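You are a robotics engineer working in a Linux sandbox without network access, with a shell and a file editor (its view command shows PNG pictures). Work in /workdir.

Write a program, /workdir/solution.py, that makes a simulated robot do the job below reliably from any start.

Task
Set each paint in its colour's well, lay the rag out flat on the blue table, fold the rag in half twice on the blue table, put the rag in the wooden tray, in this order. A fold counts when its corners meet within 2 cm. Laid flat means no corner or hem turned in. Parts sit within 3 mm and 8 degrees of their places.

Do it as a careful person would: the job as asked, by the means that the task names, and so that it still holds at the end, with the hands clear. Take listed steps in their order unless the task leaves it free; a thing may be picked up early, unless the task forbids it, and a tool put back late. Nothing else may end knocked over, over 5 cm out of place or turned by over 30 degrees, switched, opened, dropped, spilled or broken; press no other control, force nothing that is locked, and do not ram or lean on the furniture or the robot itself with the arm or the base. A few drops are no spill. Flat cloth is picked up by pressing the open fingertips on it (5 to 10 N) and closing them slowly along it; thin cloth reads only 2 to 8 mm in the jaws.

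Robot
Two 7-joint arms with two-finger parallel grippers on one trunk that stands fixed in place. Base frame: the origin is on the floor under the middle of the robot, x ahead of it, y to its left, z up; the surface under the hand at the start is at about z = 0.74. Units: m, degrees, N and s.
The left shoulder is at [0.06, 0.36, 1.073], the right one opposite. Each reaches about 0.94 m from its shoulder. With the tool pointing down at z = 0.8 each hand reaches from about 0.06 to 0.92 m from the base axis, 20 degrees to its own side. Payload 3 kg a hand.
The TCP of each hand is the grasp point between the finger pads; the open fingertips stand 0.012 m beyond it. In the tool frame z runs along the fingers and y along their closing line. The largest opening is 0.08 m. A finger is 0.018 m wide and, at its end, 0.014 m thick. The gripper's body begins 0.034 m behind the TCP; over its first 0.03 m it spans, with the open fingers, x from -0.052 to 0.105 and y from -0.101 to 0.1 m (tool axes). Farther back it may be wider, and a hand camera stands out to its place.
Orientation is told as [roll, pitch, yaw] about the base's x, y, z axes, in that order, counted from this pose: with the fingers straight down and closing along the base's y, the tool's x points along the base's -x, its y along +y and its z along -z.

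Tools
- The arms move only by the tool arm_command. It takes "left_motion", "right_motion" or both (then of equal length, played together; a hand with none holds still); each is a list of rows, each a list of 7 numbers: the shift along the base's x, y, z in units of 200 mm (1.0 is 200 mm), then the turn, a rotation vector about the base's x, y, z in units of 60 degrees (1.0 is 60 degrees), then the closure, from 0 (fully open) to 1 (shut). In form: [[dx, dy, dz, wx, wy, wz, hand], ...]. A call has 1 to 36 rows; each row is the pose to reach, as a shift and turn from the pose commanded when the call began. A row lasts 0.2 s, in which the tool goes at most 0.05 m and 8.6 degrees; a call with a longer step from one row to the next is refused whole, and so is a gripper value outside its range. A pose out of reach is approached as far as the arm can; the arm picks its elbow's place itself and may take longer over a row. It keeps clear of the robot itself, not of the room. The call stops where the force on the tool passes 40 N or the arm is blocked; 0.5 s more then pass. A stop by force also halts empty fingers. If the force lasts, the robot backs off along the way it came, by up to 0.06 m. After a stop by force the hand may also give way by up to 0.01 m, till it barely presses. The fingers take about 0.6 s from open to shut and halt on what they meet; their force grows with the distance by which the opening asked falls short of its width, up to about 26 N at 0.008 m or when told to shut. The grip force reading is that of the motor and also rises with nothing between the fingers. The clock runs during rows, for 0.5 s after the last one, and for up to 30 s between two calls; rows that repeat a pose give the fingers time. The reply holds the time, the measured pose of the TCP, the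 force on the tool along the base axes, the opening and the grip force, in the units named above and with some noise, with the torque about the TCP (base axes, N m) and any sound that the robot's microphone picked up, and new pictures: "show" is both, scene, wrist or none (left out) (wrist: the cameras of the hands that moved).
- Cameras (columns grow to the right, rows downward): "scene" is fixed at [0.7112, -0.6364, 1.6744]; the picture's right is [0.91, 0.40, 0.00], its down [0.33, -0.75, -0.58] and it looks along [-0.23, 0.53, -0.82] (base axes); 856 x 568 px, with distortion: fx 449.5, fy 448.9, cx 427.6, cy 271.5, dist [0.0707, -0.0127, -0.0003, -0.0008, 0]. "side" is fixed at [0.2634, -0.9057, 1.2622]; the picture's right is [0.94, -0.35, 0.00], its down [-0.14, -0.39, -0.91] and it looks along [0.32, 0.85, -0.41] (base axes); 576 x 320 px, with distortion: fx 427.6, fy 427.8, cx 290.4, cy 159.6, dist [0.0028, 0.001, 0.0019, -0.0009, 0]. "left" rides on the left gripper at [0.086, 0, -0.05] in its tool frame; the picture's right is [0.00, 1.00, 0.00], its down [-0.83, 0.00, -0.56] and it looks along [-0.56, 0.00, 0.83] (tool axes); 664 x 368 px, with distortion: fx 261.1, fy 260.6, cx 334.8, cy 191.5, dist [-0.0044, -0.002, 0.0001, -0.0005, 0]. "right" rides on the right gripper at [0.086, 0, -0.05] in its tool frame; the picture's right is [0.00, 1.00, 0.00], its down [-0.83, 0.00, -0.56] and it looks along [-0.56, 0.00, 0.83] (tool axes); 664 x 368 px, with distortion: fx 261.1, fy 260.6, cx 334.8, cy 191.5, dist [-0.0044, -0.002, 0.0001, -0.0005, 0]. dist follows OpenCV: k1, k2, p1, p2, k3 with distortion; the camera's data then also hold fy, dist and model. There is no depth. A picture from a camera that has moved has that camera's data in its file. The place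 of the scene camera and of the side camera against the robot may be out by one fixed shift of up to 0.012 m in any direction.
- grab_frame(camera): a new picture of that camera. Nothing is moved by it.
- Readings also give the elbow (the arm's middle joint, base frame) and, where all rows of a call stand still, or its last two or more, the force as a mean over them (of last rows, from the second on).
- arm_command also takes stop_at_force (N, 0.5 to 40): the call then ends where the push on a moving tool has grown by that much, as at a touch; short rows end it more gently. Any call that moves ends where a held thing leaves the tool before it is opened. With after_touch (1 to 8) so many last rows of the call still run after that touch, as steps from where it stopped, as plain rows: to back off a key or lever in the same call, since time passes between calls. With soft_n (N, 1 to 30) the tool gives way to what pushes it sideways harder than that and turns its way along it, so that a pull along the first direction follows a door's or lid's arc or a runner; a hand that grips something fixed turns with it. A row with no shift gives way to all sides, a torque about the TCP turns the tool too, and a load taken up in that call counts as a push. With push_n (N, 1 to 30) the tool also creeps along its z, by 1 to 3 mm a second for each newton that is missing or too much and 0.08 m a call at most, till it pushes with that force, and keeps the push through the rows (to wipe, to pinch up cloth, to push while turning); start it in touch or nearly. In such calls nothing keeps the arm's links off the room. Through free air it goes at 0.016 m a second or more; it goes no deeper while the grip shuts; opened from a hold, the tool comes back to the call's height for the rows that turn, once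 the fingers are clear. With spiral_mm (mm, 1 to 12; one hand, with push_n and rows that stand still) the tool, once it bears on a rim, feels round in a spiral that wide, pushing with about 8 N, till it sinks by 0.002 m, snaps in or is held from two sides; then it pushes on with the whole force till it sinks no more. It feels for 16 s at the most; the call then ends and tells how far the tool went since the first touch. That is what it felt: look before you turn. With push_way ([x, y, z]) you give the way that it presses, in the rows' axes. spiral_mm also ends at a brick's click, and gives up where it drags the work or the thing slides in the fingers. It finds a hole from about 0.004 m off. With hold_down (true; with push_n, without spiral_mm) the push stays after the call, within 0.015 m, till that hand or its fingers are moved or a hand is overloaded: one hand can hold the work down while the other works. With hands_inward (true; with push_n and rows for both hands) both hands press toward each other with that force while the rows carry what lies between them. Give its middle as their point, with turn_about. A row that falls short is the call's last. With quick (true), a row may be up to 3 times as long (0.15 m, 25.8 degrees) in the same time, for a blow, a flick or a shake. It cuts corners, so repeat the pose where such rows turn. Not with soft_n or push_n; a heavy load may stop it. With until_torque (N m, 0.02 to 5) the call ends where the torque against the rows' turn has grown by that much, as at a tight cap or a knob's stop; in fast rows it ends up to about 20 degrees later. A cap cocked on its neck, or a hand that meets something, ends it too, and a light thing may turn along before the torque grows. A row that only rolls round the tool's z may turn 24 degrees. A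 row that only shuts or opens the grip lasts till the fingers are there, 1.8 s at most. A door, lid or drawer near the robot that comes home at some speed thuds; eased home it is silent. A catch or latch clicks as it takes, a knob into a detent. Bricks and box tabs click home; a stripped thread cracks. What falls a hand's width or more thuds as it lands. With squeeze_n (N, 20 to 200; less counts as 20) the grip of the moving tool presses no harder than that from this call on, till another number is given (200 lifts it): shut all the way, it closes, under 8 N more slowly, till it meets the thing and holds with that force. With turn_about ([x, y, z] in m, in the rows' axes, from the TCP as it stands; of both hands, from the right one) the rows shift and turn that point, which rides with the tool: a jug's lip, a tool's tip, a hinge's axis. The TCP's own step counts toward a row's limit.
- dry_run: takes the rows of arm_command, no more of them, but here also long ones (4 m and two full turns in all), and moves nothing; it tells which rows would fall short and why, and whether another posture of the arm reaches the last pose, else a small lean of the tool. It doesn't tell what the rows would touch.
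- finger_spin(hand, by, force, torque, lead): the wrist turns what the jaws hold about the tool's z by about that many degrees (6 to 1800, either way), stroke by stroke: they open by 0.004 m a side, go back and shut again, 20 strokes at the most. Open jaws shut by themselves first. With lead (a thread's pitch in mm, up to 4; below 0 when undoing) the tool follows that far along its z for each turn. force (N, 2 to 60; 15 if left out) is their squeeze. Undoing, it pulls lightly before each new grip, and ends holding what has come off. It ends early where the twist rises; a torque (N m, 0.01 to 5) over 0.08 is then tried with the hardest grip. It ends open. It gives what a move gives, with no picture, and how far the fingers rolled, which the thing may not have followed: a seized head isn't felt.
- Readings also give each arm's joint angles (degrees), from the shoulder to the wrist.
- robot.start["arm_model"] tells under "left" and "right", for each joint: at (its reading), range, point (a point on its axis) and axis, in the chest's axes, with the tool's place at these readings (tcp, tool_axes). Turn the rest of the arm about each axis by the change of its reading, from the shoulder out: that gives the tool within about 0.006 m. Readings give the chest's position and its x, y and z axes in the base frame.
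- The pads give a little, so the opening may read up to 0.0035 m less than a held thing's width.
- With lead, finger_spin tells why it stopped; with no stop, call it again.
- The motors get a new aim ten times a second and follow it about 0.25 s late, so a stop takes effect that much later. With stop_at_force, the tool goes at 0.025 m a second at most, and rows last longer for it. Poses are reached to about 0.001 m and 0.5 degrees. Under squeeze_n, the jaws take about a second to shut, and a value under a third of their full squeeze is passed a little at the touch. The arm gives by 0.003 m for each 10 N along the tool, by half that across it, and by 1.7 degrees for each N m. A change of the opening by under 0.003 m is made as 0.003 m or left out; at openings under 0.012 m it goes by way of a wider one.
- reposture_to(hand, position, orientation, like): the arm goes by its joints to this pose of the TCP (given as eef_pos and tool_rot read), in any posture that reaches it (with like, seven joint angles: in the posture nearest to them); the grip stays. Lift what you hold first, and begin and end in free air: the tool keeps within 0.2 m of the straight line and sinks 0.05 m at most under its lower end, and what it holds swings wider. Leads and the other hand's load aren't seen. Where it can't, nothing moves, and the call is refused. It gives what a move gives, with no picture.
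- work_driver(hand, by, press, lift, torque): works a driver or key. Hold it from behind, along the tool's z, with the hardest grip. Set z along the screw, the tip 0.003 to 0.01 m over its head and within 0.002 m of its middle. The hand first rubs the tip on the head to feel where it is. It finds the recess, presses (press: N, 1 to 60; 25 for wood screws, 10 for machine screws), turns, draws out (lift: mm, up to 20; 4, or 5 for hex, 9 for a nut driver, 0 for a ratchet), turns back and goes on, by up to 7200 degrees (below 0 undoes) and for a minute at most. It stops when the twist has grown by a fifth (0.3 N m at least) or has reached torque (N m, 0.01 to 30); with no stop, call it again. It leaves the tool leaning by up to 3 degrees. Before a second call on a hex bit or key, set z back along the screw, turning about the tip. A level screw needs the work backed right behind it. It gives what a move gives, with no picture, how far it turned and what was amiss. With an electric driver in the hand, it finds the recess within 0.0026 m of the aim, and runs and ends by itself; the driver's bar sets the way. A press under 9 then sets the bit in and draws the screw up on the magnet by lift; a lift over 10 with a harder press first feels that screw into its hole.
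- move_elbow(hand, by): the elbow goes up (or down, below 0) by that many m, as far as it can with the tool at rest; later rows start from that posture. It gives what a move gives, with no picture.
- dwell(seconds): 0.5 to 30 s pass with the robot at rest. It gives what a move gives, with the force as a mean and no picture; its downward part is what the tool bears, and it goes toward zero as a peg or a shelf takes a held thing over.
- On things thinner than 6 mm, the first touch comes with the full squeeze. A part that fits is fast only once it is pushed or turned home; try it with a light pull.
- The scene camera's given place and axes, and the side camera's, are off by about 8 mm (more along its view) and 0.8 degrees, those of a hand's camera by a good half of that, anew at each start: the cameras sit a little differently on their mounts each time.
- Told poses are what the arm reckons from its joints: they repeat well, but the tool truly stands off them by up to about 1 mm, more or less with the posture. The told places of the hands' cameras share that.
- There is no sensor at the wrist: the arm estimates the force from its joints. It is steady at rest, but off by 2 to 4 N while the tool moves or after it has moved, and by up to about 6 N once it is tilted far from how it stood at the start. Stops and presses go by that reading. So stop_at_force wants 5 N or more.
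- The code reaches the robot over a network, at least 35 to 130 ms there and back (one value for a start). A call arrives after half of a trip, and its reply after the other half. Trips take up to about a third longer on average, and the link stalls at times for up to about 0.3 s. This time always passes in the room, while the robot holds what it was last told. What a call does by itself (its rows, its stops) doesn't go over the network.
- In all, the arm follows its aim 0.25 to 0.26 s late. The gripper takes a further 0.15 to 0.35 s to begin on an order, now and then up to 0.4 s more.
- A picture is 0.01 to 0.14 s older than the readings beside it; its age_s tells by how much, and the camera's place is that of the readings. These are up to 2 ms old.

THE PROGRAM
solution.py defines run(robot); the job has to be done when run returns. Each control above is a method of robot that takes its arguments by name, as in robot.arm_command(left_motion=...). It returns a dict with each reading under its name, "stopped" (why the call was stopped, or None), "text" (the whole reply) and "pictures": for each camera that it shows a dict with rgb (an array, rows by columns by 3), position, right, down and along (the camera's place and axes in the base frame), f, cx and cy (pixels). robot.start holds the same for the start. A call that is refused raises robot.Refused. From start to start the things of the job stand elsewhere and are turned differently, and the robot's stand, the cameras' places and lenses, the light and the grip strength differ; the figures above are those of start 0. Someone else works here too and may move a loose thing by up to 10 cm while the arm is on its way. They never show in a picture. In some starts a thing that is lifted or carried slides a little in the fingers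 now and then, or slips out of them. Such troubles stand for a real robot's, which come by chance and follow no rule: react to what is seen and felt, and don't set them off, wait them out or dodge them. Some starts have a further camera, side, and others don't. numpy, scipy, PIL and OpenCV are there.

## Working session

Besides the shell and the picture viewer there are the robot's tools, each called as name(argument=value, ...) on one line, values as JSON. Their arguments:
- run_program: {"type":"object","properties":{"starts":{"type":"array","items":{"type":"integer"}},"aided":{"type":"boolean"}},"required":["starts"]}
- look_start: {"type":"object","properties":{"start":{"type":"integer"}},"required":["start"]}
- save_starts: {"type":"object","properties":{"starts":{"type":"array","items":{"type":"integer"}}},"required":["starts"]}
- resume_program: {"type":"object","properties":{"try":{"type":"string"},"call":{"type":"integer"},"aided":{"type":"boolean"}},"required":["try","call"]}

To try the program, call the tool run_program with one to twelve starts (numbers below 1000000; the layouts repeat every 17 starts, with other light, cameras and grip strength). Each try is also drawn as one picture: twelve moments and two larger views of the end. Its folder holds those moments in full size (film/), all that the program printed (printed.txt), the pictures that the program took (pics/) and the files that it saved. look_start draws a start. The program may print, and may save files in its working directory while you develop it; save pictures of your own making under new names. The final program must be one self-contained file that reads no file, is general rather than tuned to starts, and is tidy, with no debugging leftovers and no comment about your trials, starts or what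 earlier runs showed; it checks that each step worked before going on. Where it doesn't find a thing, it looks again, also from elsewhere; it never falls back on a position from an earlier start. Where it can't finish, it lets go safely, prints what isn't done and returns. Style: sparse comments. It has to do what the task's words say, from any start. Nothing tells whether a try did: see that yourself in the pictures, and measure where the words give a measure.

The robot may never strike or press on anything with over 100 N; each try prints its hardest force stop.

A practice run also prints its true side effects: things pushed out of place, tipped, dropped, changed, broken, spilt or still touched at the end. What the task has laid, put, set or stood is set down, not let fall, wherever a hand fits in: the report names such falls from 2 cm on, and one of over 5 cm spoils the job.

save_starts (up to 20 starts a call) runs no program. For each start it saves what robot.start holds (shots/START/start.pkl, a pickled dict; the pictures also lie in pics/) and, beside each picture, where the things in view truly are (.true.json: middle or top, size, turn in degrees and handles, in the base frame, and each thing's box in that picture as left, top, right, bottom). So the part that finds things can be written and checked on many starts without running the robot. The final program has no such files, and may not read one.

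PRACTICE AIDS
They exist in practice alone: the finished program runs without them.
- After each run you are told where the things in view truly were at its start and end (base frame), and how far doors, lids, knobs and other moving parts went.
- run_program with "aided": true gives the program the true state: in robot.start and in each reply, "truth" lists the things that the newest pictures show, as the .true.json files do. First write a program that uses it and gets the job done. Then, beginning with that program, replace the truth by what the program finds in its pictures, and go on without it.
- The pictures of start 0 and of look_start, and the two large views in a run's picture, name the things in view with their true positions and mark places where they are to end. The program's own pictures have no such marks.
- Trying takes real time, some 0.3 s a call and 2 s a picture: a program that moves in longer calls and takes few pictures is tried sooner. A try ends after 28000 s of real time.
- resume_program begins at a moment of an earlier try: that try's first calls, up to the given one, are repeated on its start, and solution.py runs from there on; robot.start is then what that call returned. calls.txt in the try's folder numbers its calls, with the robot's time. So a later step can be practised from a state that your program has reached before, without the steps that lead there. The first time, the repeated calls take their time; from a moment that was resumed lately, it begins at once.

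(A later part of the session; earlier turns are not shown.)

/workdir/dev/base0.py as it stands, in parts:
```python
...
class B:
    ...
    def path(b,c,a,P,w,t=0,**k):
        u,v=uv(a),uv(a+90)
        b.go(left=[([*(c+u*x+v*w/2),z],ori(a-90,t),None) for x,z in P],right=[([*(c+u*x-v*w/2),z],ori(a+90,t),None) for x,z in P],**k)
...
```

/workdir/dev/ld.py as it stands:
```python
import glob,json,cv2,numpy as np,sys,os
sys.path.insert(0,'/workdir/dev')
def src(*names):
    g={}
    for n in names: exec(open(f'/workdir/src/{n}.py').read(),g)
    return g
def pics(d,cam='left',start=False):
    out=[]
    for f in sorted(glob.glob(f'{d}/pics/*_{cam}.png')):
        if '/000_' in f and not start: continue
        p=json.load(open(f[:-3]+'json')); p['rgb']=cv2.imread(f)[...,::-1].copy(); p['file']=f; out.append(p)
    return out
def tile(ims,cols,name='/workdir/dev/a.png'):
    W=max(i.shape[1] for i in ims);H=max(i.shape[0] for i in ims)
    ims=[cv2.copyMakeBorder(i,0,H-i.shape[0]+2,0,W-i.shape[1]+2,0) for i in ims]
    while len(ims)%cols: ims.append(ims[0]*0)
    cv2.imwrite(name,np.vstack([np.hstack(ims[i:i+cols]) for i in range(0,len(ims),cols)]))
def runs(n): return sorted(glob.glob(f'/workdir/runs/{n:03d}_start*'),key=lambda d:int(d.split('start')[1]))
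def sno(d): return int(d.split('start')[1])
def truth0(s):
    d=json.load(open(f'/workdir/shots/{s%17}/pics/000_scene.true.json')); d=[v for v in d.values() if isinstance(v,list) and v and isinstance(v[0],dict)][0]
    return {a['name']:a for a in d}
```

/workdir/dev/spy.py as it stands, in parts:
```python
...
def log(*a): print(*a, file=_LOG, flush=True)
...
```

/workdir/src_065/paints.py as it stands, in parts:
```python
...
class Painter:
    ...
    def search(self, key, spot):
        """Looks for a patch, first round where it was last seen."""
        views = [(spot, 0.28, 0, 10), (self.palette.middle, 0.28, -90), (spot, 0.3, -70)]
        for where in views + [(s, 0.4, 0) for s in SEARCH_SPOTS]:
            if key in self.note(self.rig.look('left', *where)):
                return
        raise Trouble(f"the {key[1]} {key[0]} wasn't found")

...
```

```bash
cd /workdir/runs; echo 312; awk '/N first_fold/{f=1} f' 070_start312/log.txt | grep -E '^(UV|SEE|N )|TEXT|STOP' | cut -c1-150 | head -32; echo; grep -n -m1 -B8 -A3 'joint 5, 6' 070_start312/log.txt | cut -c1-170; echo 329; grep -E '^(UV|N )|STOP.*40 N' 070_start329/log.txt | cut -c1-130 | head -32; echo 380; grep -B12 -A3 'STOP.*40 N' 070_start380/log.txt | cut -c1-170;  echo 329;  grep -B9 -A3 'STOP.*40 N' 070_start329/log.txt | cut -c1-170
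```

```text
312
N first_fold True
    STOP stopped in row 1 (right hand): the force on the tool changed by as much as was asked; the commanded pose now lies on the row's line, as far a
SEE second_fold1 u [ 82 110 424 407] v [ 58 -99 -65  93] size [331 172] angle 6.5 area 0.509
UV second_fold1 u [419 108 110 424] v [-57 -89 -99 -62] z [13  6  1  1] max 317 top 17 open 0.53
    STOP stopped in row 1 (right hand): the force on the tool changed by as much as was asked; the commanded pose now lies on the row's line, as far a
SEE second_fold2 u [  2   1 302 309] v [  62 -105 -117   42] size [313 170] angle -3.7 area 0.484
UV second_fold2 u [298 -16 -16 302] v [-110  -90  -99 -116] z [13  2 -3  1] max 319 top 17 open 0.53
N low 17 [16 14]
N shut_second_fold1 False 0.08 0.0795
UV shut_second_fold1 u [298 -12  -7 302] v [-110  -85  -97 -116] z [13  5  2  1] max 315 top 17 open 0.52
SEE second_fold3 u [  2   1 303 311] v [  63 -101 -117   41] size [312 173] angle -3.3 area 0.488
UV second_fold3 u [298 -12  -7 302] v [-110  -85  -97 -116] z [13  5  2  1] max 315 top 17 open 0.52
    STOP stopped in row 1 (right hand): the force on the tool changed by as much as was asked; the commanded pose now lies on the row's line, as far a
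SEE second_fold4 u [ 69 117 422 383] v [  46 -106  -32  121] size [327 173] angle 14.5 area 0.508
UV second_fold4 u [415 113 120 422] v [ -26  -95 -106  -30] z [13  6  2  1] max 315 top 17 open 0.53
    STOP stopped in row 1 (right hand): the force on the tool changed by as much as was asked; the commanded pose now lies on the row's line, as far a
SEE second_fold5 u [  1   1 301 305] v [  49 -116 -125   32] size [309 172] angle -2.5 area 0.48
UV second_fold5 u [295 -18 -15 301] v [-119  -99 -111 -124] z [13  3  1  1] max 319 top 17 open 0.54
N low 18 [16 13]
N shut_second_fold2 True 0.0025 0.0022
UV shut_second_fold2 u [297   7  14 302] v [-120  -90 -105 -126] z [13 33 20  1] max 298 top 33 open 0.5
    TEXT right hand out of reach, approached as far as the arm can: row 8 (row 8: joint 5, 6 at its end (1 is at the shoulder); short by 0.015 m and 4
N turn_over False
SEE second_fold6 u [  2   1 304 307] v [  53 -112 -126   33] size [314 173] angle -3.6 area 0.485
UV second_fold6 u [298 -17 -11 304] v [-120  -99 -107 -125] z [13  4 -3  1] max 322 top 17 open 0.53
    STOP stopped in row 1 (right hand): the force on the tool changed by as much as was asked; the commanded pose now lies on the row's line, as far a
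SEE second_fold7 u [ 69 109 422 382] v [  38 -105  -37  115] size [327 174] angle 15.1 area 0.508
UV second_fold7 u [415 112 120 423] v [ -32 -105 -113  -34] z [13  6  1  1] max 319 top 17 open 0.53
    STOP stopped in row 1 (right hand): the force on the tool changed by as much as was asked; the commanded pose now lies on the row's line, as far a
SEE second_fold8 u [  2   1 301 306] v [  42 -124 -135   23] size [310 173] angle -2.9 area 0.482
UV second_fold8 u [295 -19 -14 302] v [-129 -108 -118 -133] z [13  1 -4  1] max 321 top 17 open 0.52
N low 18 [15 12]

506-UV shut_second_fold2 u [297   7  14 302] v [-120  -90 -105 -126] z [13 33 20  1] max 298 top 33 open 0.5
507->> turn_over from second_fold
508-#204 t=412.1 (8s) 7 
509-    l [0.3008, 0.0217, 0.8562] [22.5, -11.1, -94.5] F=[0.3, -1.4, -0.1] gap=0.0022 gf=24.4 q=[25, 5, 21, 152, -99, 9, 50]
510-    r [0.3006, -0.1042, 0.8559] [-22.3, -11.3, 94.8] F=[-1.3, -0.8, -0.1] gap=0.0022 gf=25.5 q=[20, -1, 17, 158, -126, 3, 69]
511-#205 t=416.3 (17s) 15 
512-    l [0.4273, 0.0069, 0.8639] [-4.3, -11.7, -89.2] F=[2.0, -0.2, -1.5] gap=0.0022 gf=23.7 q=[-16, 23, 54, 138, -16, 25, -39]
513-    r [0.4141, -0.1178, 0.87] [0.1, -11.8, 89.9] F=[-0.5, 0.1, -0.8] gap=0.002 gf=24.3 q=[22, 22, 5, 121, -164, -33, 103]
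514:    TEXT right hand out of reach, approached as far as the arm can: row 8 (row 8: joint 5, 6 at its end (1 is at the shoulder); short by 0.015 m and 4.0 degrees)
515-#206 t=419.7 (15s) 13 
516-    l [0.2443, 0.0211, 0.7753] [30.1, -10.7, -96.0] F=[1.0, -0.9, 1.5] gap=0.0022 gf=24.2 q=[44, 18, 16, 151, -123, 27, 86]
517-    r [0.2443, -0.1043, 0.7746] [-30.3, -10.6, 96.1] F=[-0.7, -1.0, 1.6] gap=0.002 gf=24.3 q=[98, 16, -37, 158, -147, 19, 116]
329
N square False
N table 245 lane 0 end -559
UV draw_on_table1 u [ 80  84 369 359] v [244  70  23 236] z [1 4 1 1] max 363 top 43 open 0.59
UV draw_on_table2 u [165 163 472 459] v [ 174 -139 -153  142] z [1 5 1 6] max 448 top 16 open 0.98
UV lay_flat1 u [114 116 432 417] v [ 168 -149 -154  140] z [1 5 1 2] max 452 top 11 open 1.0
UV lay_flat2 u [119 114 425 424] v [ 165 -151 -150  149] z [1 4 1 1] max 439 top 9 open 0.99
UV lay_flat3 u [118 115 431 423] v [ 168 -151 -153  149] z [1 4 1 1] max 448 top 8 open 1.0
N flaw (array([0.6525, 0.1327]), np.float64(44.251075744628906))
UV iron1 u [118 116 431 424] v [ 168 -150 -152  150] z [1 4 1 1] max 447 top 7 open 1.0
N flaw (array([0.6557, 0.1348]), np.float64(44.415374755859375))
UV iron2 u [118 116 431 425] v [ 168 -150 -152  151] z [1 4 1 1] max 447 top 7 open 1.0
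N flaw (array([0.6558, 0.135 ]), np.float64(44.42321014404297))
UV iron3 u [119 117 431 426] v [ 169 -149 -152  151] z [1 4 1 1] max 447 top 7 open 1.0
UV lay_flat4 u [ 67  68 385 375] v [ 165 -154 -152  149] z [1 4 1 1] max 449 top 7 open 1.0
UV lay_flat5 u [ 71  71 384 378] v [ 166 -152 -151  154] z [1 4 1 1] max 445 top 7 open 0.99
    STOP stopped in row 2 (left hand): the force on the tool passed its limit at 40 N (the readings are from after the stop); the 
UV lay_flat6 u [ 71  71 386 378] v [ 166 -152 -151  154] z [1 4 1 1] max 446 top 6 open 0.99
N flaw (array([0.6073, 0.135 ]), np.float64(45.0))
UV iron4 u [ 71  71 386 377] v [ 166 -152 -151  153] z [1 4 1 1] max 446 top 6 open 0.99
N flaw (array([0.6065, 0.1338]), np.float64(45.0))
UV iron5 u [ 74  74 387 380] v [ 169 -149 -149  156] z [1 4 1 1] max 446 top 7 open 1.0
N flaw (array([0.6087, 0.1371]), np.float64(45.0))
UV iron6 u [ 74  74 387 381] v [ 169 -149 -149  156] z [1 4 1 1] max 446 top 7 open 1.0
N lay_flat None
UV first_fold1 u [-15 -15 302 291] v [ 165 -152 -149  154] z [-6  4  1  1] max 446 top 6 open 1.0
N align [-1 -2]
N low 19 [15 12]
N shut_first_fold1 True 0.0019 0.0019
UV shut_first_fold1 u [ -5   7 302 291] v [ 160 -146 -149  154] z [28 36  1  1] max 436 top 36 open 0.97
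N far [array([299, 151]), array([ 298, -149])] [15 12]
N turn_over True
UV first_fold2 u [310 303 300 286] v [ 160 -157 -150  151] z [5 2 1 1] max 317 top 20 open 0.53
380
    TEXT left hand out of reach, approached as far as the arm can: row 1
#71 t=130.4 (1s) move_elbow hand=right by=0.2
    r [0.3748, -0.1619, 0.8592] [0.0, -0.2, 90.1] F=[0.2, -0.7, -1.5] gap=0.0 gf=21.3 q=[16, -3, 17, 161, 3, 22, -60]
    TEXT right hand out of reach, approached as far as the arm can: row 1
#72 t=131.7 (1s) 4 
    l [0.6587, 0.1419, 0.7752] [-0.1, 0.2, -90.2] F=[-1.2, -2.3, 0.9] gap=0.0 gf=21.0 q=[5, 42, 16, 105, -19, 35, -58]
    r [0.3748, -0.1318, 0.7751] [0.1, 0.0, 90.0] F=[1.4, -0.6, -0.4] gap=0.0 gf=21.1 q=[23, 17, 9, 155, -18, 8, -41]
#73 t=133.5 (3s) 1 stop_at_force=6
    l [0.6586, 0.1421, 0.7531] [-0.1, 0.2, -90.2] F=[-0.7, -1.5, 1.2] gap=0.0 gf=20.5 q=[5, 45, 15, 104, -20, 33, -58]
    STOP stopped in row 1 (left hand): the force on the tool changed by as much as was asked; the commanded pose now lies on the row's line, as far along as the tool got
#74 t=135.2 (4s) 1 stop_at_force=6
    r [0.3748, -0.1318, 0.7541] [0.1, 0.0, 90.0] F=[0.9, -1.6, 0.6] gap=0.0 gf=20.9 q=[26, 21, 5, 154, -21, 5, -39]
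    STOP stopped in row 1 (right hand): the force on the tool passed its limit at 40 N (the readings are from after the stop); the commanded pose is now the measured one
#75 t=136.2 (3s) 2 push_n=4
    l [0.6594, 0.1422, 0.753] [0.0, 0.2, -90.2] F=[-3.1, -0.3, 5.8] gap=0.0 gf=20.9 q=[5, 45, 15, 104, -20, 33, -58]
    r [0.3748, -0.1319, 0.7539] [0.0, 0.0, 90.0] F=[-0.4, -2.1, 2.8] gap=0.0 gf=20.9 q=[26, 22, 5, 154, -21, 5, -38]
329
#140 t=253.9 (3s) 1 stop_at_force=6
    r [0.6151, -0.1371, 0.7552] [0.1, -0.1, 90.2] F=[0.3, -1.4, 2.2] gap=0.0 gf=22.0 q=[9, 40, 12, 114, -16, 28, -58]
    STOP stopped in row 1 (right hand): the force on the tool changed by as much as was asked; the commanded pose now lies on the row's line, as far along as the tool got
#141 t=254.9 (2s) 2 push_n=4
    l [0.3319, 0.1508, 0.7537] [0.0, -0.1, -90.2] F=[-3.3, 3.1, 16.4] gap=0.0 gf=22.5 q=[35, 19, 0, 162, -12, -1, -43]
    r [0.6151, -0.1371, 0.7551] [0.0, -0.1, 90.2] F=[0.8, -1.0, 2.9] gap=0.0 gf=22.0 q=[9, 40, 12, 114, -16, 28, -58]
#142 t=255.8 (2s) 6 push_n=4
    l [0.3322, 0.1504, 0.7547] [-0.1, -0.1, -90.2] F=[-0.1, -1.1, 1.5] gap=0.0 gf=21.6 q=[34, 18, 0, 162, -12, -1, -43]
    r [0.6149, -0.1371, 0.7553] [0.1, 0.0, 90.2] F=[0.0, -0.1, 1.7] gap=0.0 gf=22.3 q=[9, 40, 12, 114, -16, 28, -58]
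    STOP stopped in row 2 (left hand): the force on the tool passed its limit at 40 N (the readings are from after the stop); the commanded pose is now the measured one
#143 t=256.9 (2s) 3 
    l [0.3329, 0.1507, 0.8135] [-0.1, -0.1, -90.2] F=[0.1, 1.3, -1.8] gap=0.0 gf=21.9 q=[24, 4, 12, 166, -4, 11, -50]
    r [0.6157, -0.1372, 0.815] [0.1, -0.1, 90.2] F=[0.2, -1.8, -0.2] gap=0.0 gf=21.9 q=[7, 32, 15, 116, -14, 34, -59]
```

```bash
cd /workdir/dev && cat > sh2.py <<'E'
from ld import *
import re
for r in sys.argv[1:]:
  for d in runs(int(r)):
    L=open(d+'/log.txt').read().split('\n')
    try:
        i=next(i for i,l in enumerate(L) if re.search(r' 6 push_n=7',l)); k=next(k for k in range(i,len(L)) if L[k].startswith('UV draw_on_table'))
        z=next(l for l in L if l.startswith('UV lay_flat3'))
    except StopIteration: continue
    o=''
    for h in 'lr':
        x=[x for x in L[i:k] if x.startswith(f'    {h} [')][:4]
        o+=h+' '+' '.join('%4.1f/%-2.0f'%(float(re.search(r'gap=(\S+)',y)[1])*1000,float(re.search(r'gf=(\S+)',y)[1])) for y in x)+'  '
    T=[float(re.search(r't=(\S+)',x)[1]) for x in L[i:k] if re.match(r'#\d+ t=',x)][:2]
    gf=float(re.search(r'gf=(\S+)',[x for x in L[i:k] if x.startswith('    l [')][1])[1])
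    if gf<15 or int(r)==70: print(r,'%3d'%sno(d),o,'dt %.1f'%(T[1]-T[0]),re.search(r'z \[.*?\] max \d+',z)[0],[ 'flaw' for l in L if l.startswith('N flaw (')][:1])
E
python sh2.py 59 61 63 64 65 70
```

```text
59 207 l 12.9/1   5.9/5   2.6/21  2.6/21  r 12.9/1   3.3/4   3.0/4   3.0/3    dt 6.0 z [1 4 1 1] max 454 []
59 210 l 12.3/1   4.6/6   2.4/27  2.4/27  r 12.3/1   3.8/4   2.4/27  2.4/27   dt 6.0 z [1 4 1 1] max 451 []
61   6 l 11.5/0   3.8/4   2.9/4   2.9/4   r 11.8/1   3.2/4   2.9/4   2.9/4    dt 6.0 z [1 4 1 1] max 452 []
61  40 l 14.0/2   3.4/7   3.4/8   3.4/8   r 11.4/0   3.1/5   2.9/4   2.9/3    dt 6.0 z [1 5 1 9] max 450 []
61 218 l 12.3/0   2.8/11  2.8/10  2.8/12  r 12.3/0   4.6/5   2.4/24  2.4/24   dt 6.0 z [1 4 1 1] max 452 []
63  74 l 12.5/0   4.6/3   2.6/24  2.4/24  r 10.8/1   3.3/4   3.1/3   3.1/3    dt 6.0 z [1 4 1 1] max 453 []
63  91 l 11.6/2   4.1/8   3.4/6   3.6/6   r 12.2/2   4.4/5   2.4/25  2.4/25   dt 6.0 z [1 4 1 1] max 452 []
63 212 l 10.9/1   3.7/5   3.1/4   3.1/3   r 11.2/1   3.1/7   2.8/7   2.8/6    dt 6.0 z [1 4 1 1] max 450 []
64  40 l 11.2/0   3.4/3   3.1/3   3.1/3   r 11.4/2   3.1/5   2.9/5   2.9/5    dt 5.9 z [1 4 1 1] max 454 []
64 231 l 13.0/0   4.9/3   2.6/24  2.6/25  r 11.2/2   3.1/8   2.9/7   2.9/6    dt 6.0 z [1 4 1 1] max 450 []
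64 239 l 12.0/1   3.5/3   3.1/3   3.1/2   r 12.5/2   2.5/23  2.5/23  2.5/23   dt 6.0 z [1 4 1 1] max 452 []
65  40 l 12.2/4   3.4/2   2.6/23  2.6/23  r 12.5/2   2.6/23  2.6/23  2.6/23   dt 5.9 z [1 4 1 1] max 449 []
65  74 l 13.2/0   3.1/8   2.9/7   2.9/7   r 13.0/0   5.5/4   2.4/24  2.4/24   dt 6.0 z [1 4 1 1] max 450 []
65 237 l 11.8/1   4.4/5   4.4/4   4.4/4   r 11.1/1   2.6/20  2.6/21  2.6/21   dt 5.9 z [1 4 1 8] max 444 []
65 241 l 11.7/1   3.4/7   3.1/6   3.1/6   r 11.4/2   3.1/7   2.9/6   2.9/6    dt 6.0 z [1 4 1 5] max 452 []
65 329 l 11.8/2   4.2/8   3.4/6   3.4/6   r 12.9/0   3.8/4   2.7/28  2.7/28   dt 6.0 z [ 1  4  1 12] max 445 []
70  40 l 11.4/1   3.1/5   2.9/5   2.9/5   r 11.4/1   3.1/7   2.9/6   2.9/6    dt 6.0 z [1 4 1 2] max 450 []
70  57 l 12.7/6   2.5/30  2.5/30  2.5/30  r 13.3/1   2.5/30  2.5/30  2.5/30   dt 2.2 z [1 4 1 1] max 449 []
70  74 l 12.1/0   3.3/3   2.6/24  2.6/24  r 12.5/0   4.8/4   2.4/24  2.4/24   dt 6.0 z [1 4 1 1] max 454 []
70  91 l 12.6/1   4.3/4   2.6/25  2.6/25  r 12.1/1   4.4/5   2.6/25  2.6/25   dt 6.0 z [1 4 1 1] max 451 []
70 295 l 11.9/1   4.6/6   3.8/4   3.8/5   r 12.6/2   3.2/9   2.8/8   2.8/8    dt 6.0 z [ 1  4  1 11] max 446 ['flaw']
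70 312 l 12.5/1   2.5/24  2.5/25  2.5/25  r 12.5/0   2.5/25  2.5/25  2.5/25   dt 2.5 z [1 4 1 1] max 449 []
70 329 l 12.5/3   2.7/28  2.7/28  2.7/28  r 11.0/1   3.0/7   2.7/6   2.7/6    dt 6.0 z [1 4 1 1] max 448 ['flaw']
70 346 l 12.0/1   2.8/25  2.6/23  2.8/24  r 11.8/2   2.4/24  2.4/24  2.4/24   dt 2.0 z [1 4 2 1] max 449 []
70 363 l 11.2/1   3.4/8   3.1/7   3.1/8   r 12.2/2   4.4/5   2.6/28  2.6/28   dt 6.0 z [1 4 1 1] max 449 []
70 380 l 11.4/1   3.2/7   2.9/6   2.9/7   r 11.4/2   3.2/7   2.9/6   2.9/6    dt 5.9 z [1 4 1 1] max 449 []
70 397 l 13.7/3   2.6/24  2.6/23  2.6/23  r 11.1/3   2.6/24  2.6/23  2.6/23   dt 2.0 z [4 4 1 1] max 449 []
70 414 l 12.4/8   3.2/6   3.2/6   3.2/6   r 12.4/1   3.2/6   2.8/6   2.8/6    dt 5.9 z [1 4 1 1] max 449 []
```

```bash
cd /workdir/dev; python -c "
from ld import *
ims=[]
for s in (397,312,346,91):
  d=f'/workdir/runs/070_start{s}/'
  row=[cv2.resize(cv2.imread(d+'t_second_fold2.png')[270:410,90:330],None,fx=1,fy=1)]
  row[0]=cv2.copyMakeBorder(row[0],0,40,0,0,0)
  for n in ('v_scoop3_l','v_scoop4_l','v_scoop3_r','v_scoop4_r'):
    im=cv2.imread(d+n+'.png')[180:360]
    row.append(im[:,180:480] if '3' in n else im[:,240:440])
  ims.append(np.hstack(row))
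cv2.imwrite('a.png',np.vstack(ims))
"; for s in 397 312 346 91; do awk '/N first_fold/{f=1} f' ../runs/070_start$s/log.txt | grep -m1 -A17 'N low' | grep -E '^(N|    [lr] )' | cut -c1-100 | sed -n '1p;4,9p'; done
```

```text
N low 17 [18  9]
    l [0.2633, 0.0508, 0.7453] [17.0, -11.6, -93.3] F=[-0.9, -1.3, 0.6] gap=0.077 gf=0.0 q=[27, 26, 
    r [0.2712, -0.0737, 0.7451] [-17.5, -11.5, 93.8] F=[-0.8, -1.8, 0.4] gap=0.0781 gf=0.1 q=[24, 24
    l [0.2483, 0.0512, 0.7703] [29.5, -10.4, -96.1] F=[0.0, -1.3, 0.5] gap=0.0207 gf=0.1 q=[33, 17, 
    r [0.2577, -0.0732, 0.771] [-29.5, -10.5, 95.8] F=[-1.2, -2.1, -0.1] gap=0.0359 gf=0.1 q=[30, 16
    l [0.2482, 0.0512, 0.7707] [29.6, -10.5, -96.2] F=[-0.3, -1.4, 0.3] gap=0.0019 gf=22.7 q=[33, 17
    r [0.2576, -0.0733, 0.7711] [-29.5, -10.5, 95.7] F=[-1.4, -2.2, -0.1] gap=0.0015 gf=24.0 q=[30, 
N low 17 [16 14]
    l [0.2652, 0.0325, 0.7452] [17.1, -11.5, -93.7] F=[2.6, -2.1, 2.4] gap=0.078 gf=0.0 q=[28, 27, 2
    r [0.2675, -0.0919, 0.7458] [-17.3, -11.4, 93.3] F=[-1.3, -0.1, 2.2] gap=0.078 gf=0.1 q=[22, 23,
    l [0.2507, 0.0328, 0.7708] [29.8, -10.6, -95.9] F=[-0.3, -1.9, 0.8] gap=0.0307 gf=0.1 q=[33, 19,
    r [0.2526, -0.0923, 0.7704] [-29.6, -10.8, 96.0] F=[0.3, -1.0, 0.5] gap=0.0305 gf=0.1 q=[27, 15,
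    l [0.2505, 0.0328, 0.7708] [29.8, -10.6, -95.9] F=[-0.2, -2.0, 0.7] gap=0.0 gf=0.0 q=[33, 19, 25
    r [0.2525, -0.0922, 0.7704] [-29.7, -10.8, 96.0] F=[0.3, -0.7, 0.7] gap=0.0022 gf=25.5 q=[27, 15
N low 18 [16 13]
    l [0.2639, 0.0465, 0.7449] [18.4, -11.4, -93.9] F=[0.3, -2.4, -0.2] gap=0.0768 gf=0.1 q=[25, 26,
    r [0.2678, -0.0786, 0.7449] [-18.5, -11.4, 93.7] F=[0.3, -0.3, 2.0] gap=0.0778 gf=0.1 q=[24, 24,
    l [0.2505, 0.0455, 0.7709] [30.1, -10.4, -96.1] F=[-0.4, -0.3, -1.5] gap=0.0198 gf=0.0 q=[30, 18
    r [0.254, -0.0797, 0.77] [-30.3, -10.5, 96.3] F=[-0.9, 0.6, 1.9] gap=0.0218 gf=0.0 q=[29, 16, 25
    l [0.2505, 0.0454, 0.7709] [30.1, -10.4, -96.0] F=[-0.5, -0.5, -1.2] gap=0.002 gf=29.8 q=[30, 18
    r [0.2539, -0.0797, 0.7701] [-30.4, -10.5, 96.3] F=[-0.9, 0.6, 2.0] gap=0.0024 gf=30.3 q=[29, 16
N low 17 [18 12]
    l [0.2615, 0.046, 0.7465] [17.2, -11.5, -93.6] F=[0.2, 0.5, -1.8] gap=0.078 gf=0.0 q=[24, 26, 24
    r [0.268, -0.079, 0.7457] [-17.0, -11.6, 93.7] F=[-1.6, 1.4, -2.4] gap=0.0768 gf=0.0 q=[23, 24, 
    l [0.2485, 0.0454, 0.7705] [29.5, -10.6, -96.0] F=[0.4, -0.6, -1.3] gap=0.0201 gf=0.1 q=[30, 18,
    r [0.2539, -0.0792, 0.7706] [-29.8, -10.5, 95.9] F=[0.1, -0.1, -1.0] gap=0.0197 gf=0.1 q=[29, 16
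    l [0.2484, 0.0454, 0.7706] [29.5, -10.6, -96.0] F=[0.3, -0.6, -1.2] gap=0.0027 gf=25.1 q=[30, 18
    r [0.2539, -0.0792, 0.7706] [-29.8, -10.6, 95.9] F=[-0.2, 0.1, -0.9] gap=0.0026 gf=24.9 q=[29, 1
```

View /workdir/dev/a.png

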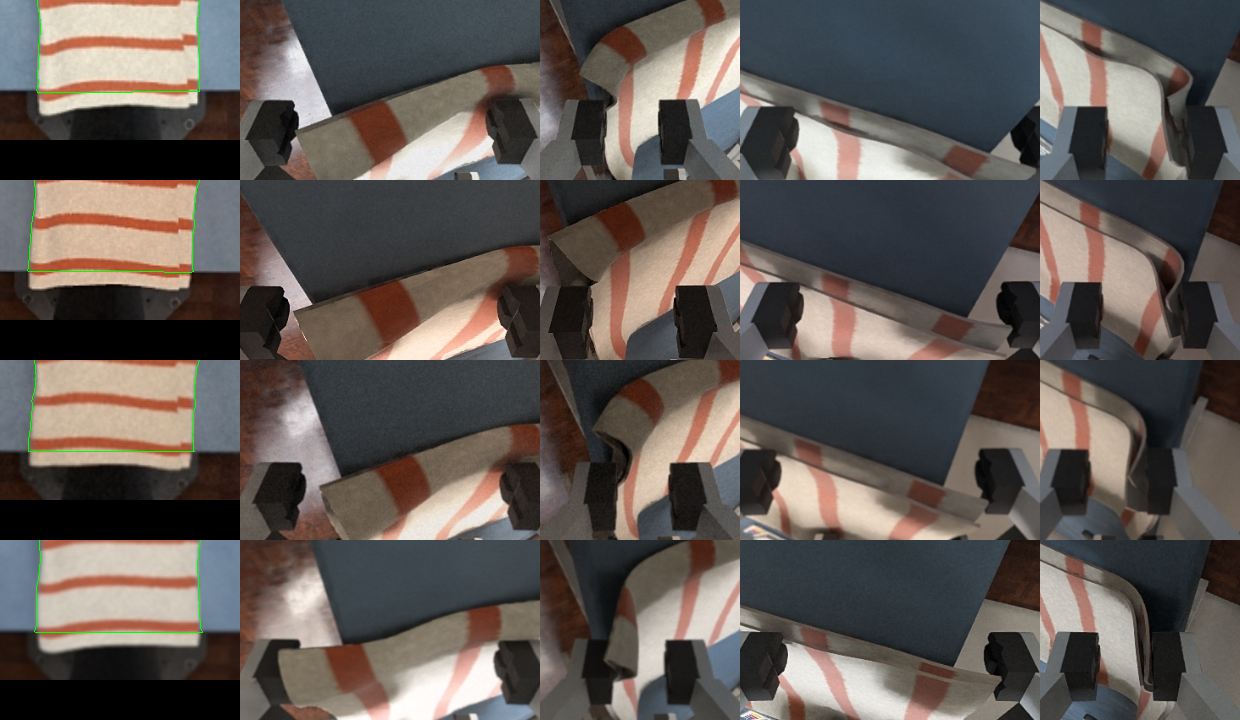

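```bash
cd /workdir; cd dev; python -c "
from ld import *
S={}
for r in (57,59,61,63,64,65):
  for d in runs(r):
    if os.path.exists(d+'/t_draw_on_table1.png'): S[sno(d)%17]=d
ims=[]
for k in sorted(S):
  im=cv2.resize(cv2.imread(S[k]+'/t_draw_on_table1.png'),None,fx=0.55,fy=0.55,interpolation=cv2.INTER_AREA); cv2.putText(im,str(k),(3,18),0,0.6,(255,255,255),2); ims.append(im)
  L=open(S[k]+'/log.txt').read().split('\n'); print(k,next(l for l in L if l.startswith('N table')),next(l for l in L if l.startswith('UV draw_on_table1'))[17:])
tile(ims,6)
"
```

```text
0 N table 346 lane 0 end -513  u [ 80  83 367 358] v [294 120  72 285] z [1 4 1 1] max 362 top 43 open 0.58
1 N table 295 lane 0 end -513  u [ 81  84 370 359] v [294 120  73 285] z [1 4 1 1] max 363 top 43 open 0.58
2 N table 495 lane -26 end -606  u [ 80  85 368 359] v [195  19 -29 186] z [1 4 1 1] max 364 top 42 open 0.58
3 N table 446 lane 0 end -511  u [ 79  83 368 358] v [294 120  73 286] z [1 4 1 1] max 363 top 43 open 0.59
4 N table 446 lane 67 end -413  u [ 79  83 368 358] v [394 220 173 386] z [1 4 1 1] max 363 top 43 open 0.59
5 N table 446 lane 0 end -510  u [ 80  83 368 358] v [294 120  73 285] z [1 4 1 1] max 363 top 43 open 0.59
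6 N table 245 lane 0 end -569  u [ 80  84 369 359] v [244  70  23 236] z [1 4 1 1] max 363 top 43 open 0.59
7 N table 344 lane -30 end -610  u [ 82  87 370 360] v [194  16 -27 186] z [1 4 1 1] max 363 top 43 open 0.58
8 N table 345 lane 0 end -559  u [ 81  82 373 358] v [244  72  23 236] z [1 4 1 1] max 366 top 43 open 0.6
9 N table 395 lane 0 end -560  u [ 81  84 369 359] v [244  70  23 235] z [1 4 1 1] max 363 top 43 open 0.59
10 N table 346 lane 23 end -457  u [ 79  83 368 358] v [344 170 123 336] z [1 4 1 1] max 363 top 43 open 0.59
11 N table 345 lane 0 end -559  u [ 81  84 369 359] v [244  70  23 235] z [1 4 1 1] max 363 top 43 open 0.59
12 N table 445 lane 21 end -459  u [ 80  84 369 359] v [344 170 123 336] z [1 4 1 1] max 363 top 43 open 0.59
13 N table 346 lane -20 end -600  u [ 79  83 368 358] v [194  20 -27 185] z [1 4 1 1] max 363 top 43 open 0.59
14 N table 345 lane 24 end -456  u [ 81  84 371 358] v [344 170 123 336] z [1 4 1 1] max 364 top 43 open 0.58
15 N table 396 lane 0 end -565  u [ 80  82 371 357] v [244  71  23 237] z [1 4 1 1] max 365 top 43 open 0.59
16 N table 395 lane 24 end -456  u [138 130 400 446] v [ 135  -96 -218   90] z [1 5 1 1] max 439 top 33 open 0.84
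```

View /workdir/dev/a.png

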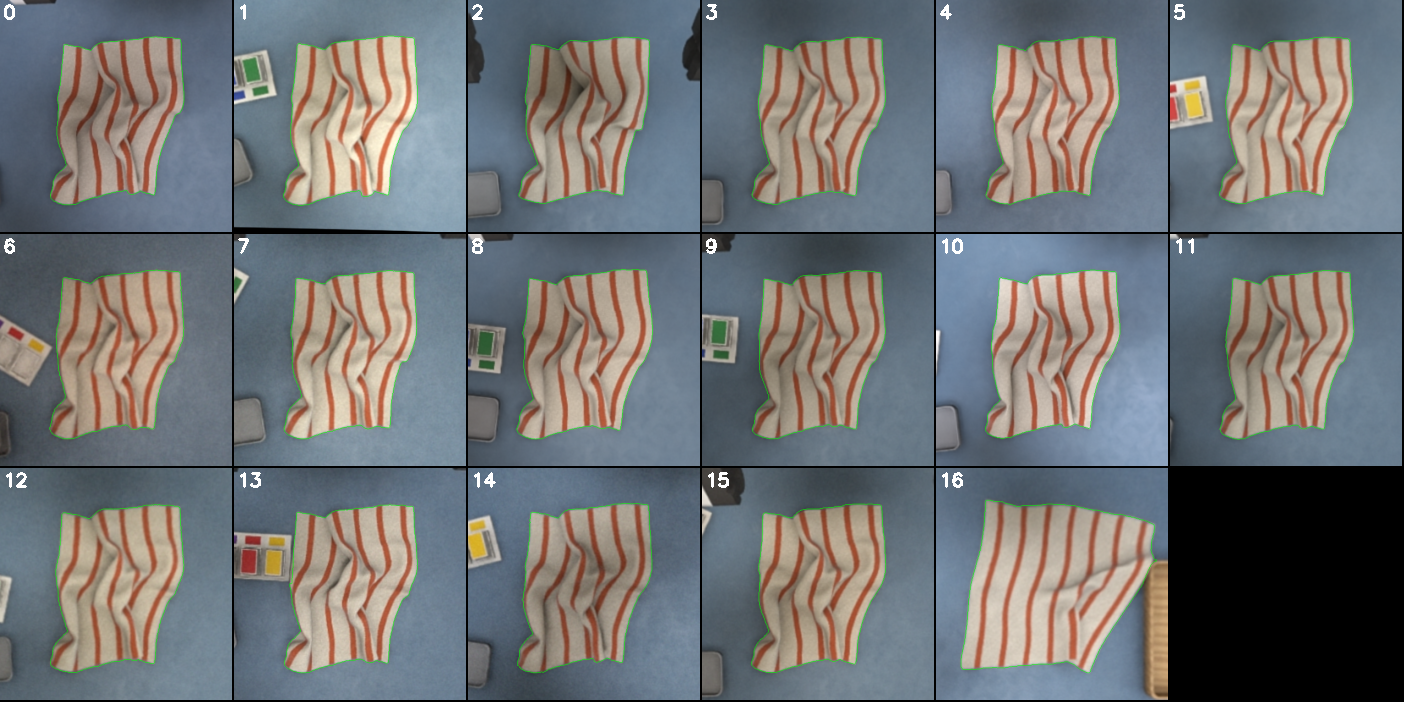

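```bash
cd /workdir; ls; wc -l src/*.py dev/*.py; cat mk.sh
```

```text
dev
mk.sh
pics
runs
shots
solution.py
src
src_055
src_063
src_065
start0
   538 src/cloth.py
   237 src/core.py
    29 src/main.py
   238 src/paints.py
    67 src/patch.py
    60 src/see.py
   132 src/table.py
   211 dev/base0.py
    16 dev/blunt.py
    15 dev/c1.py
    14 dev/col.py
     9 dev/crop.py
    10 dev/cv1.py
     9 dev/cv2_.py
    12 dev/dn.py
    27 dev/dry.py
    25 dev/e1.py
    12 dev/e10.py
    44 dev/e11.py
    45 dev/e12.py
    11 dev/e13.py
    15 dev/e14.py
    17 dev/e15.py
    15 dev/e16.py
    22 dev/e17.py
    10 dev/e18.py
    24 dev/e19.py
    29 dev/e2.py
    21 dev/e20.py
    19 dev/e21.py
    12 dev/e22.py
    13 dev/e23.py
    11 dev/e24.py
    16 dev/e25.py
     2 dev/e26.py
     2 dev/e27.py
    37 dev/e3.py
    23 dev/e4.py
    39 dev/e5.py
    42 dev/e6.py
    24 dev/e6a.py
    31 dev/e7.py
    19 dev/e8.py
    14 dev/e9.py
    16 dev/ev.py
    15 dev/f2.py
    25 dev/f3.py
    45 dev/fake.py
    15 dev/fl.py
    66 dev/hook.py
    27 dev/ik.py
    18 dev/k1.py
    26 dev/k2.py
    11 dev/k3.py
    48 dev/lay.py
    22 dev/ld.py
    19 dev/m1.py
    13 dev/mont.py
    19 dev/mv.py
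    15 dev/off.py
     8 dev/p1.py
    18 dev/pi.py
    14 dev/q1.py
     9 dev/q10.py
     9 dev/q11.py
    42 dev/q12.py
    17 dev/q2.py
    16 dev/q3.py
    17 dev/q4.py
    22 dev/q5.py
    24 dev/q6.py
    24 dev/q7.py
    35 dev/q8.py
    23 dev/q9.py
    13 dev/r1.py
    24 dev/r2.py
     2 dev/r3.py
    23 dev/r4.py
     2 dev/r5.py
    15 dev/r6.py
     3 dev/r7.py
    11 dev/rect.py
    26 dev/res.py
    21 dev/sh.py
    16 dev/sh2.py
    11 dev/sheet.py
    37 dev/spy.py
    18 dev/st.py
    17 dev/t1.py
    37 dev/t2.py
    16 dev/t3.py
    13 dev/t4.py
     5 dev/t5.py
     6 dev/t6.py
    11 dev/t7.py
    10 dev/vs.py
    33 dev/vt.py
    13 dev/vt2.py
    11 dev/vt3.py
    15 dev/vt4.py
    20 dev/vt5.py
     8 dev/vt6.py
   237 dev/x.py
    70 dev/y.py
    60 dev/z.py
  3700 total
#!/bin/bash
# mk.sh devfile | mk.sh final
cd /workdir; S="src/core.py src/see.py src/patch.py src/paints.py src/table.py src/cloth.py"
if [ $1 = final ]; then cat $S src/main.py | grep -v '^ *log(' > solution.py; else cat $S src/main.py dev/spy.py dev/hook.py dev/$1.py > solution.py; fi
python -m pyflakes solution.py 2>/dev/null; python -c "import ast;ast.parse(open('/workdir/solution.py').read())"
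```

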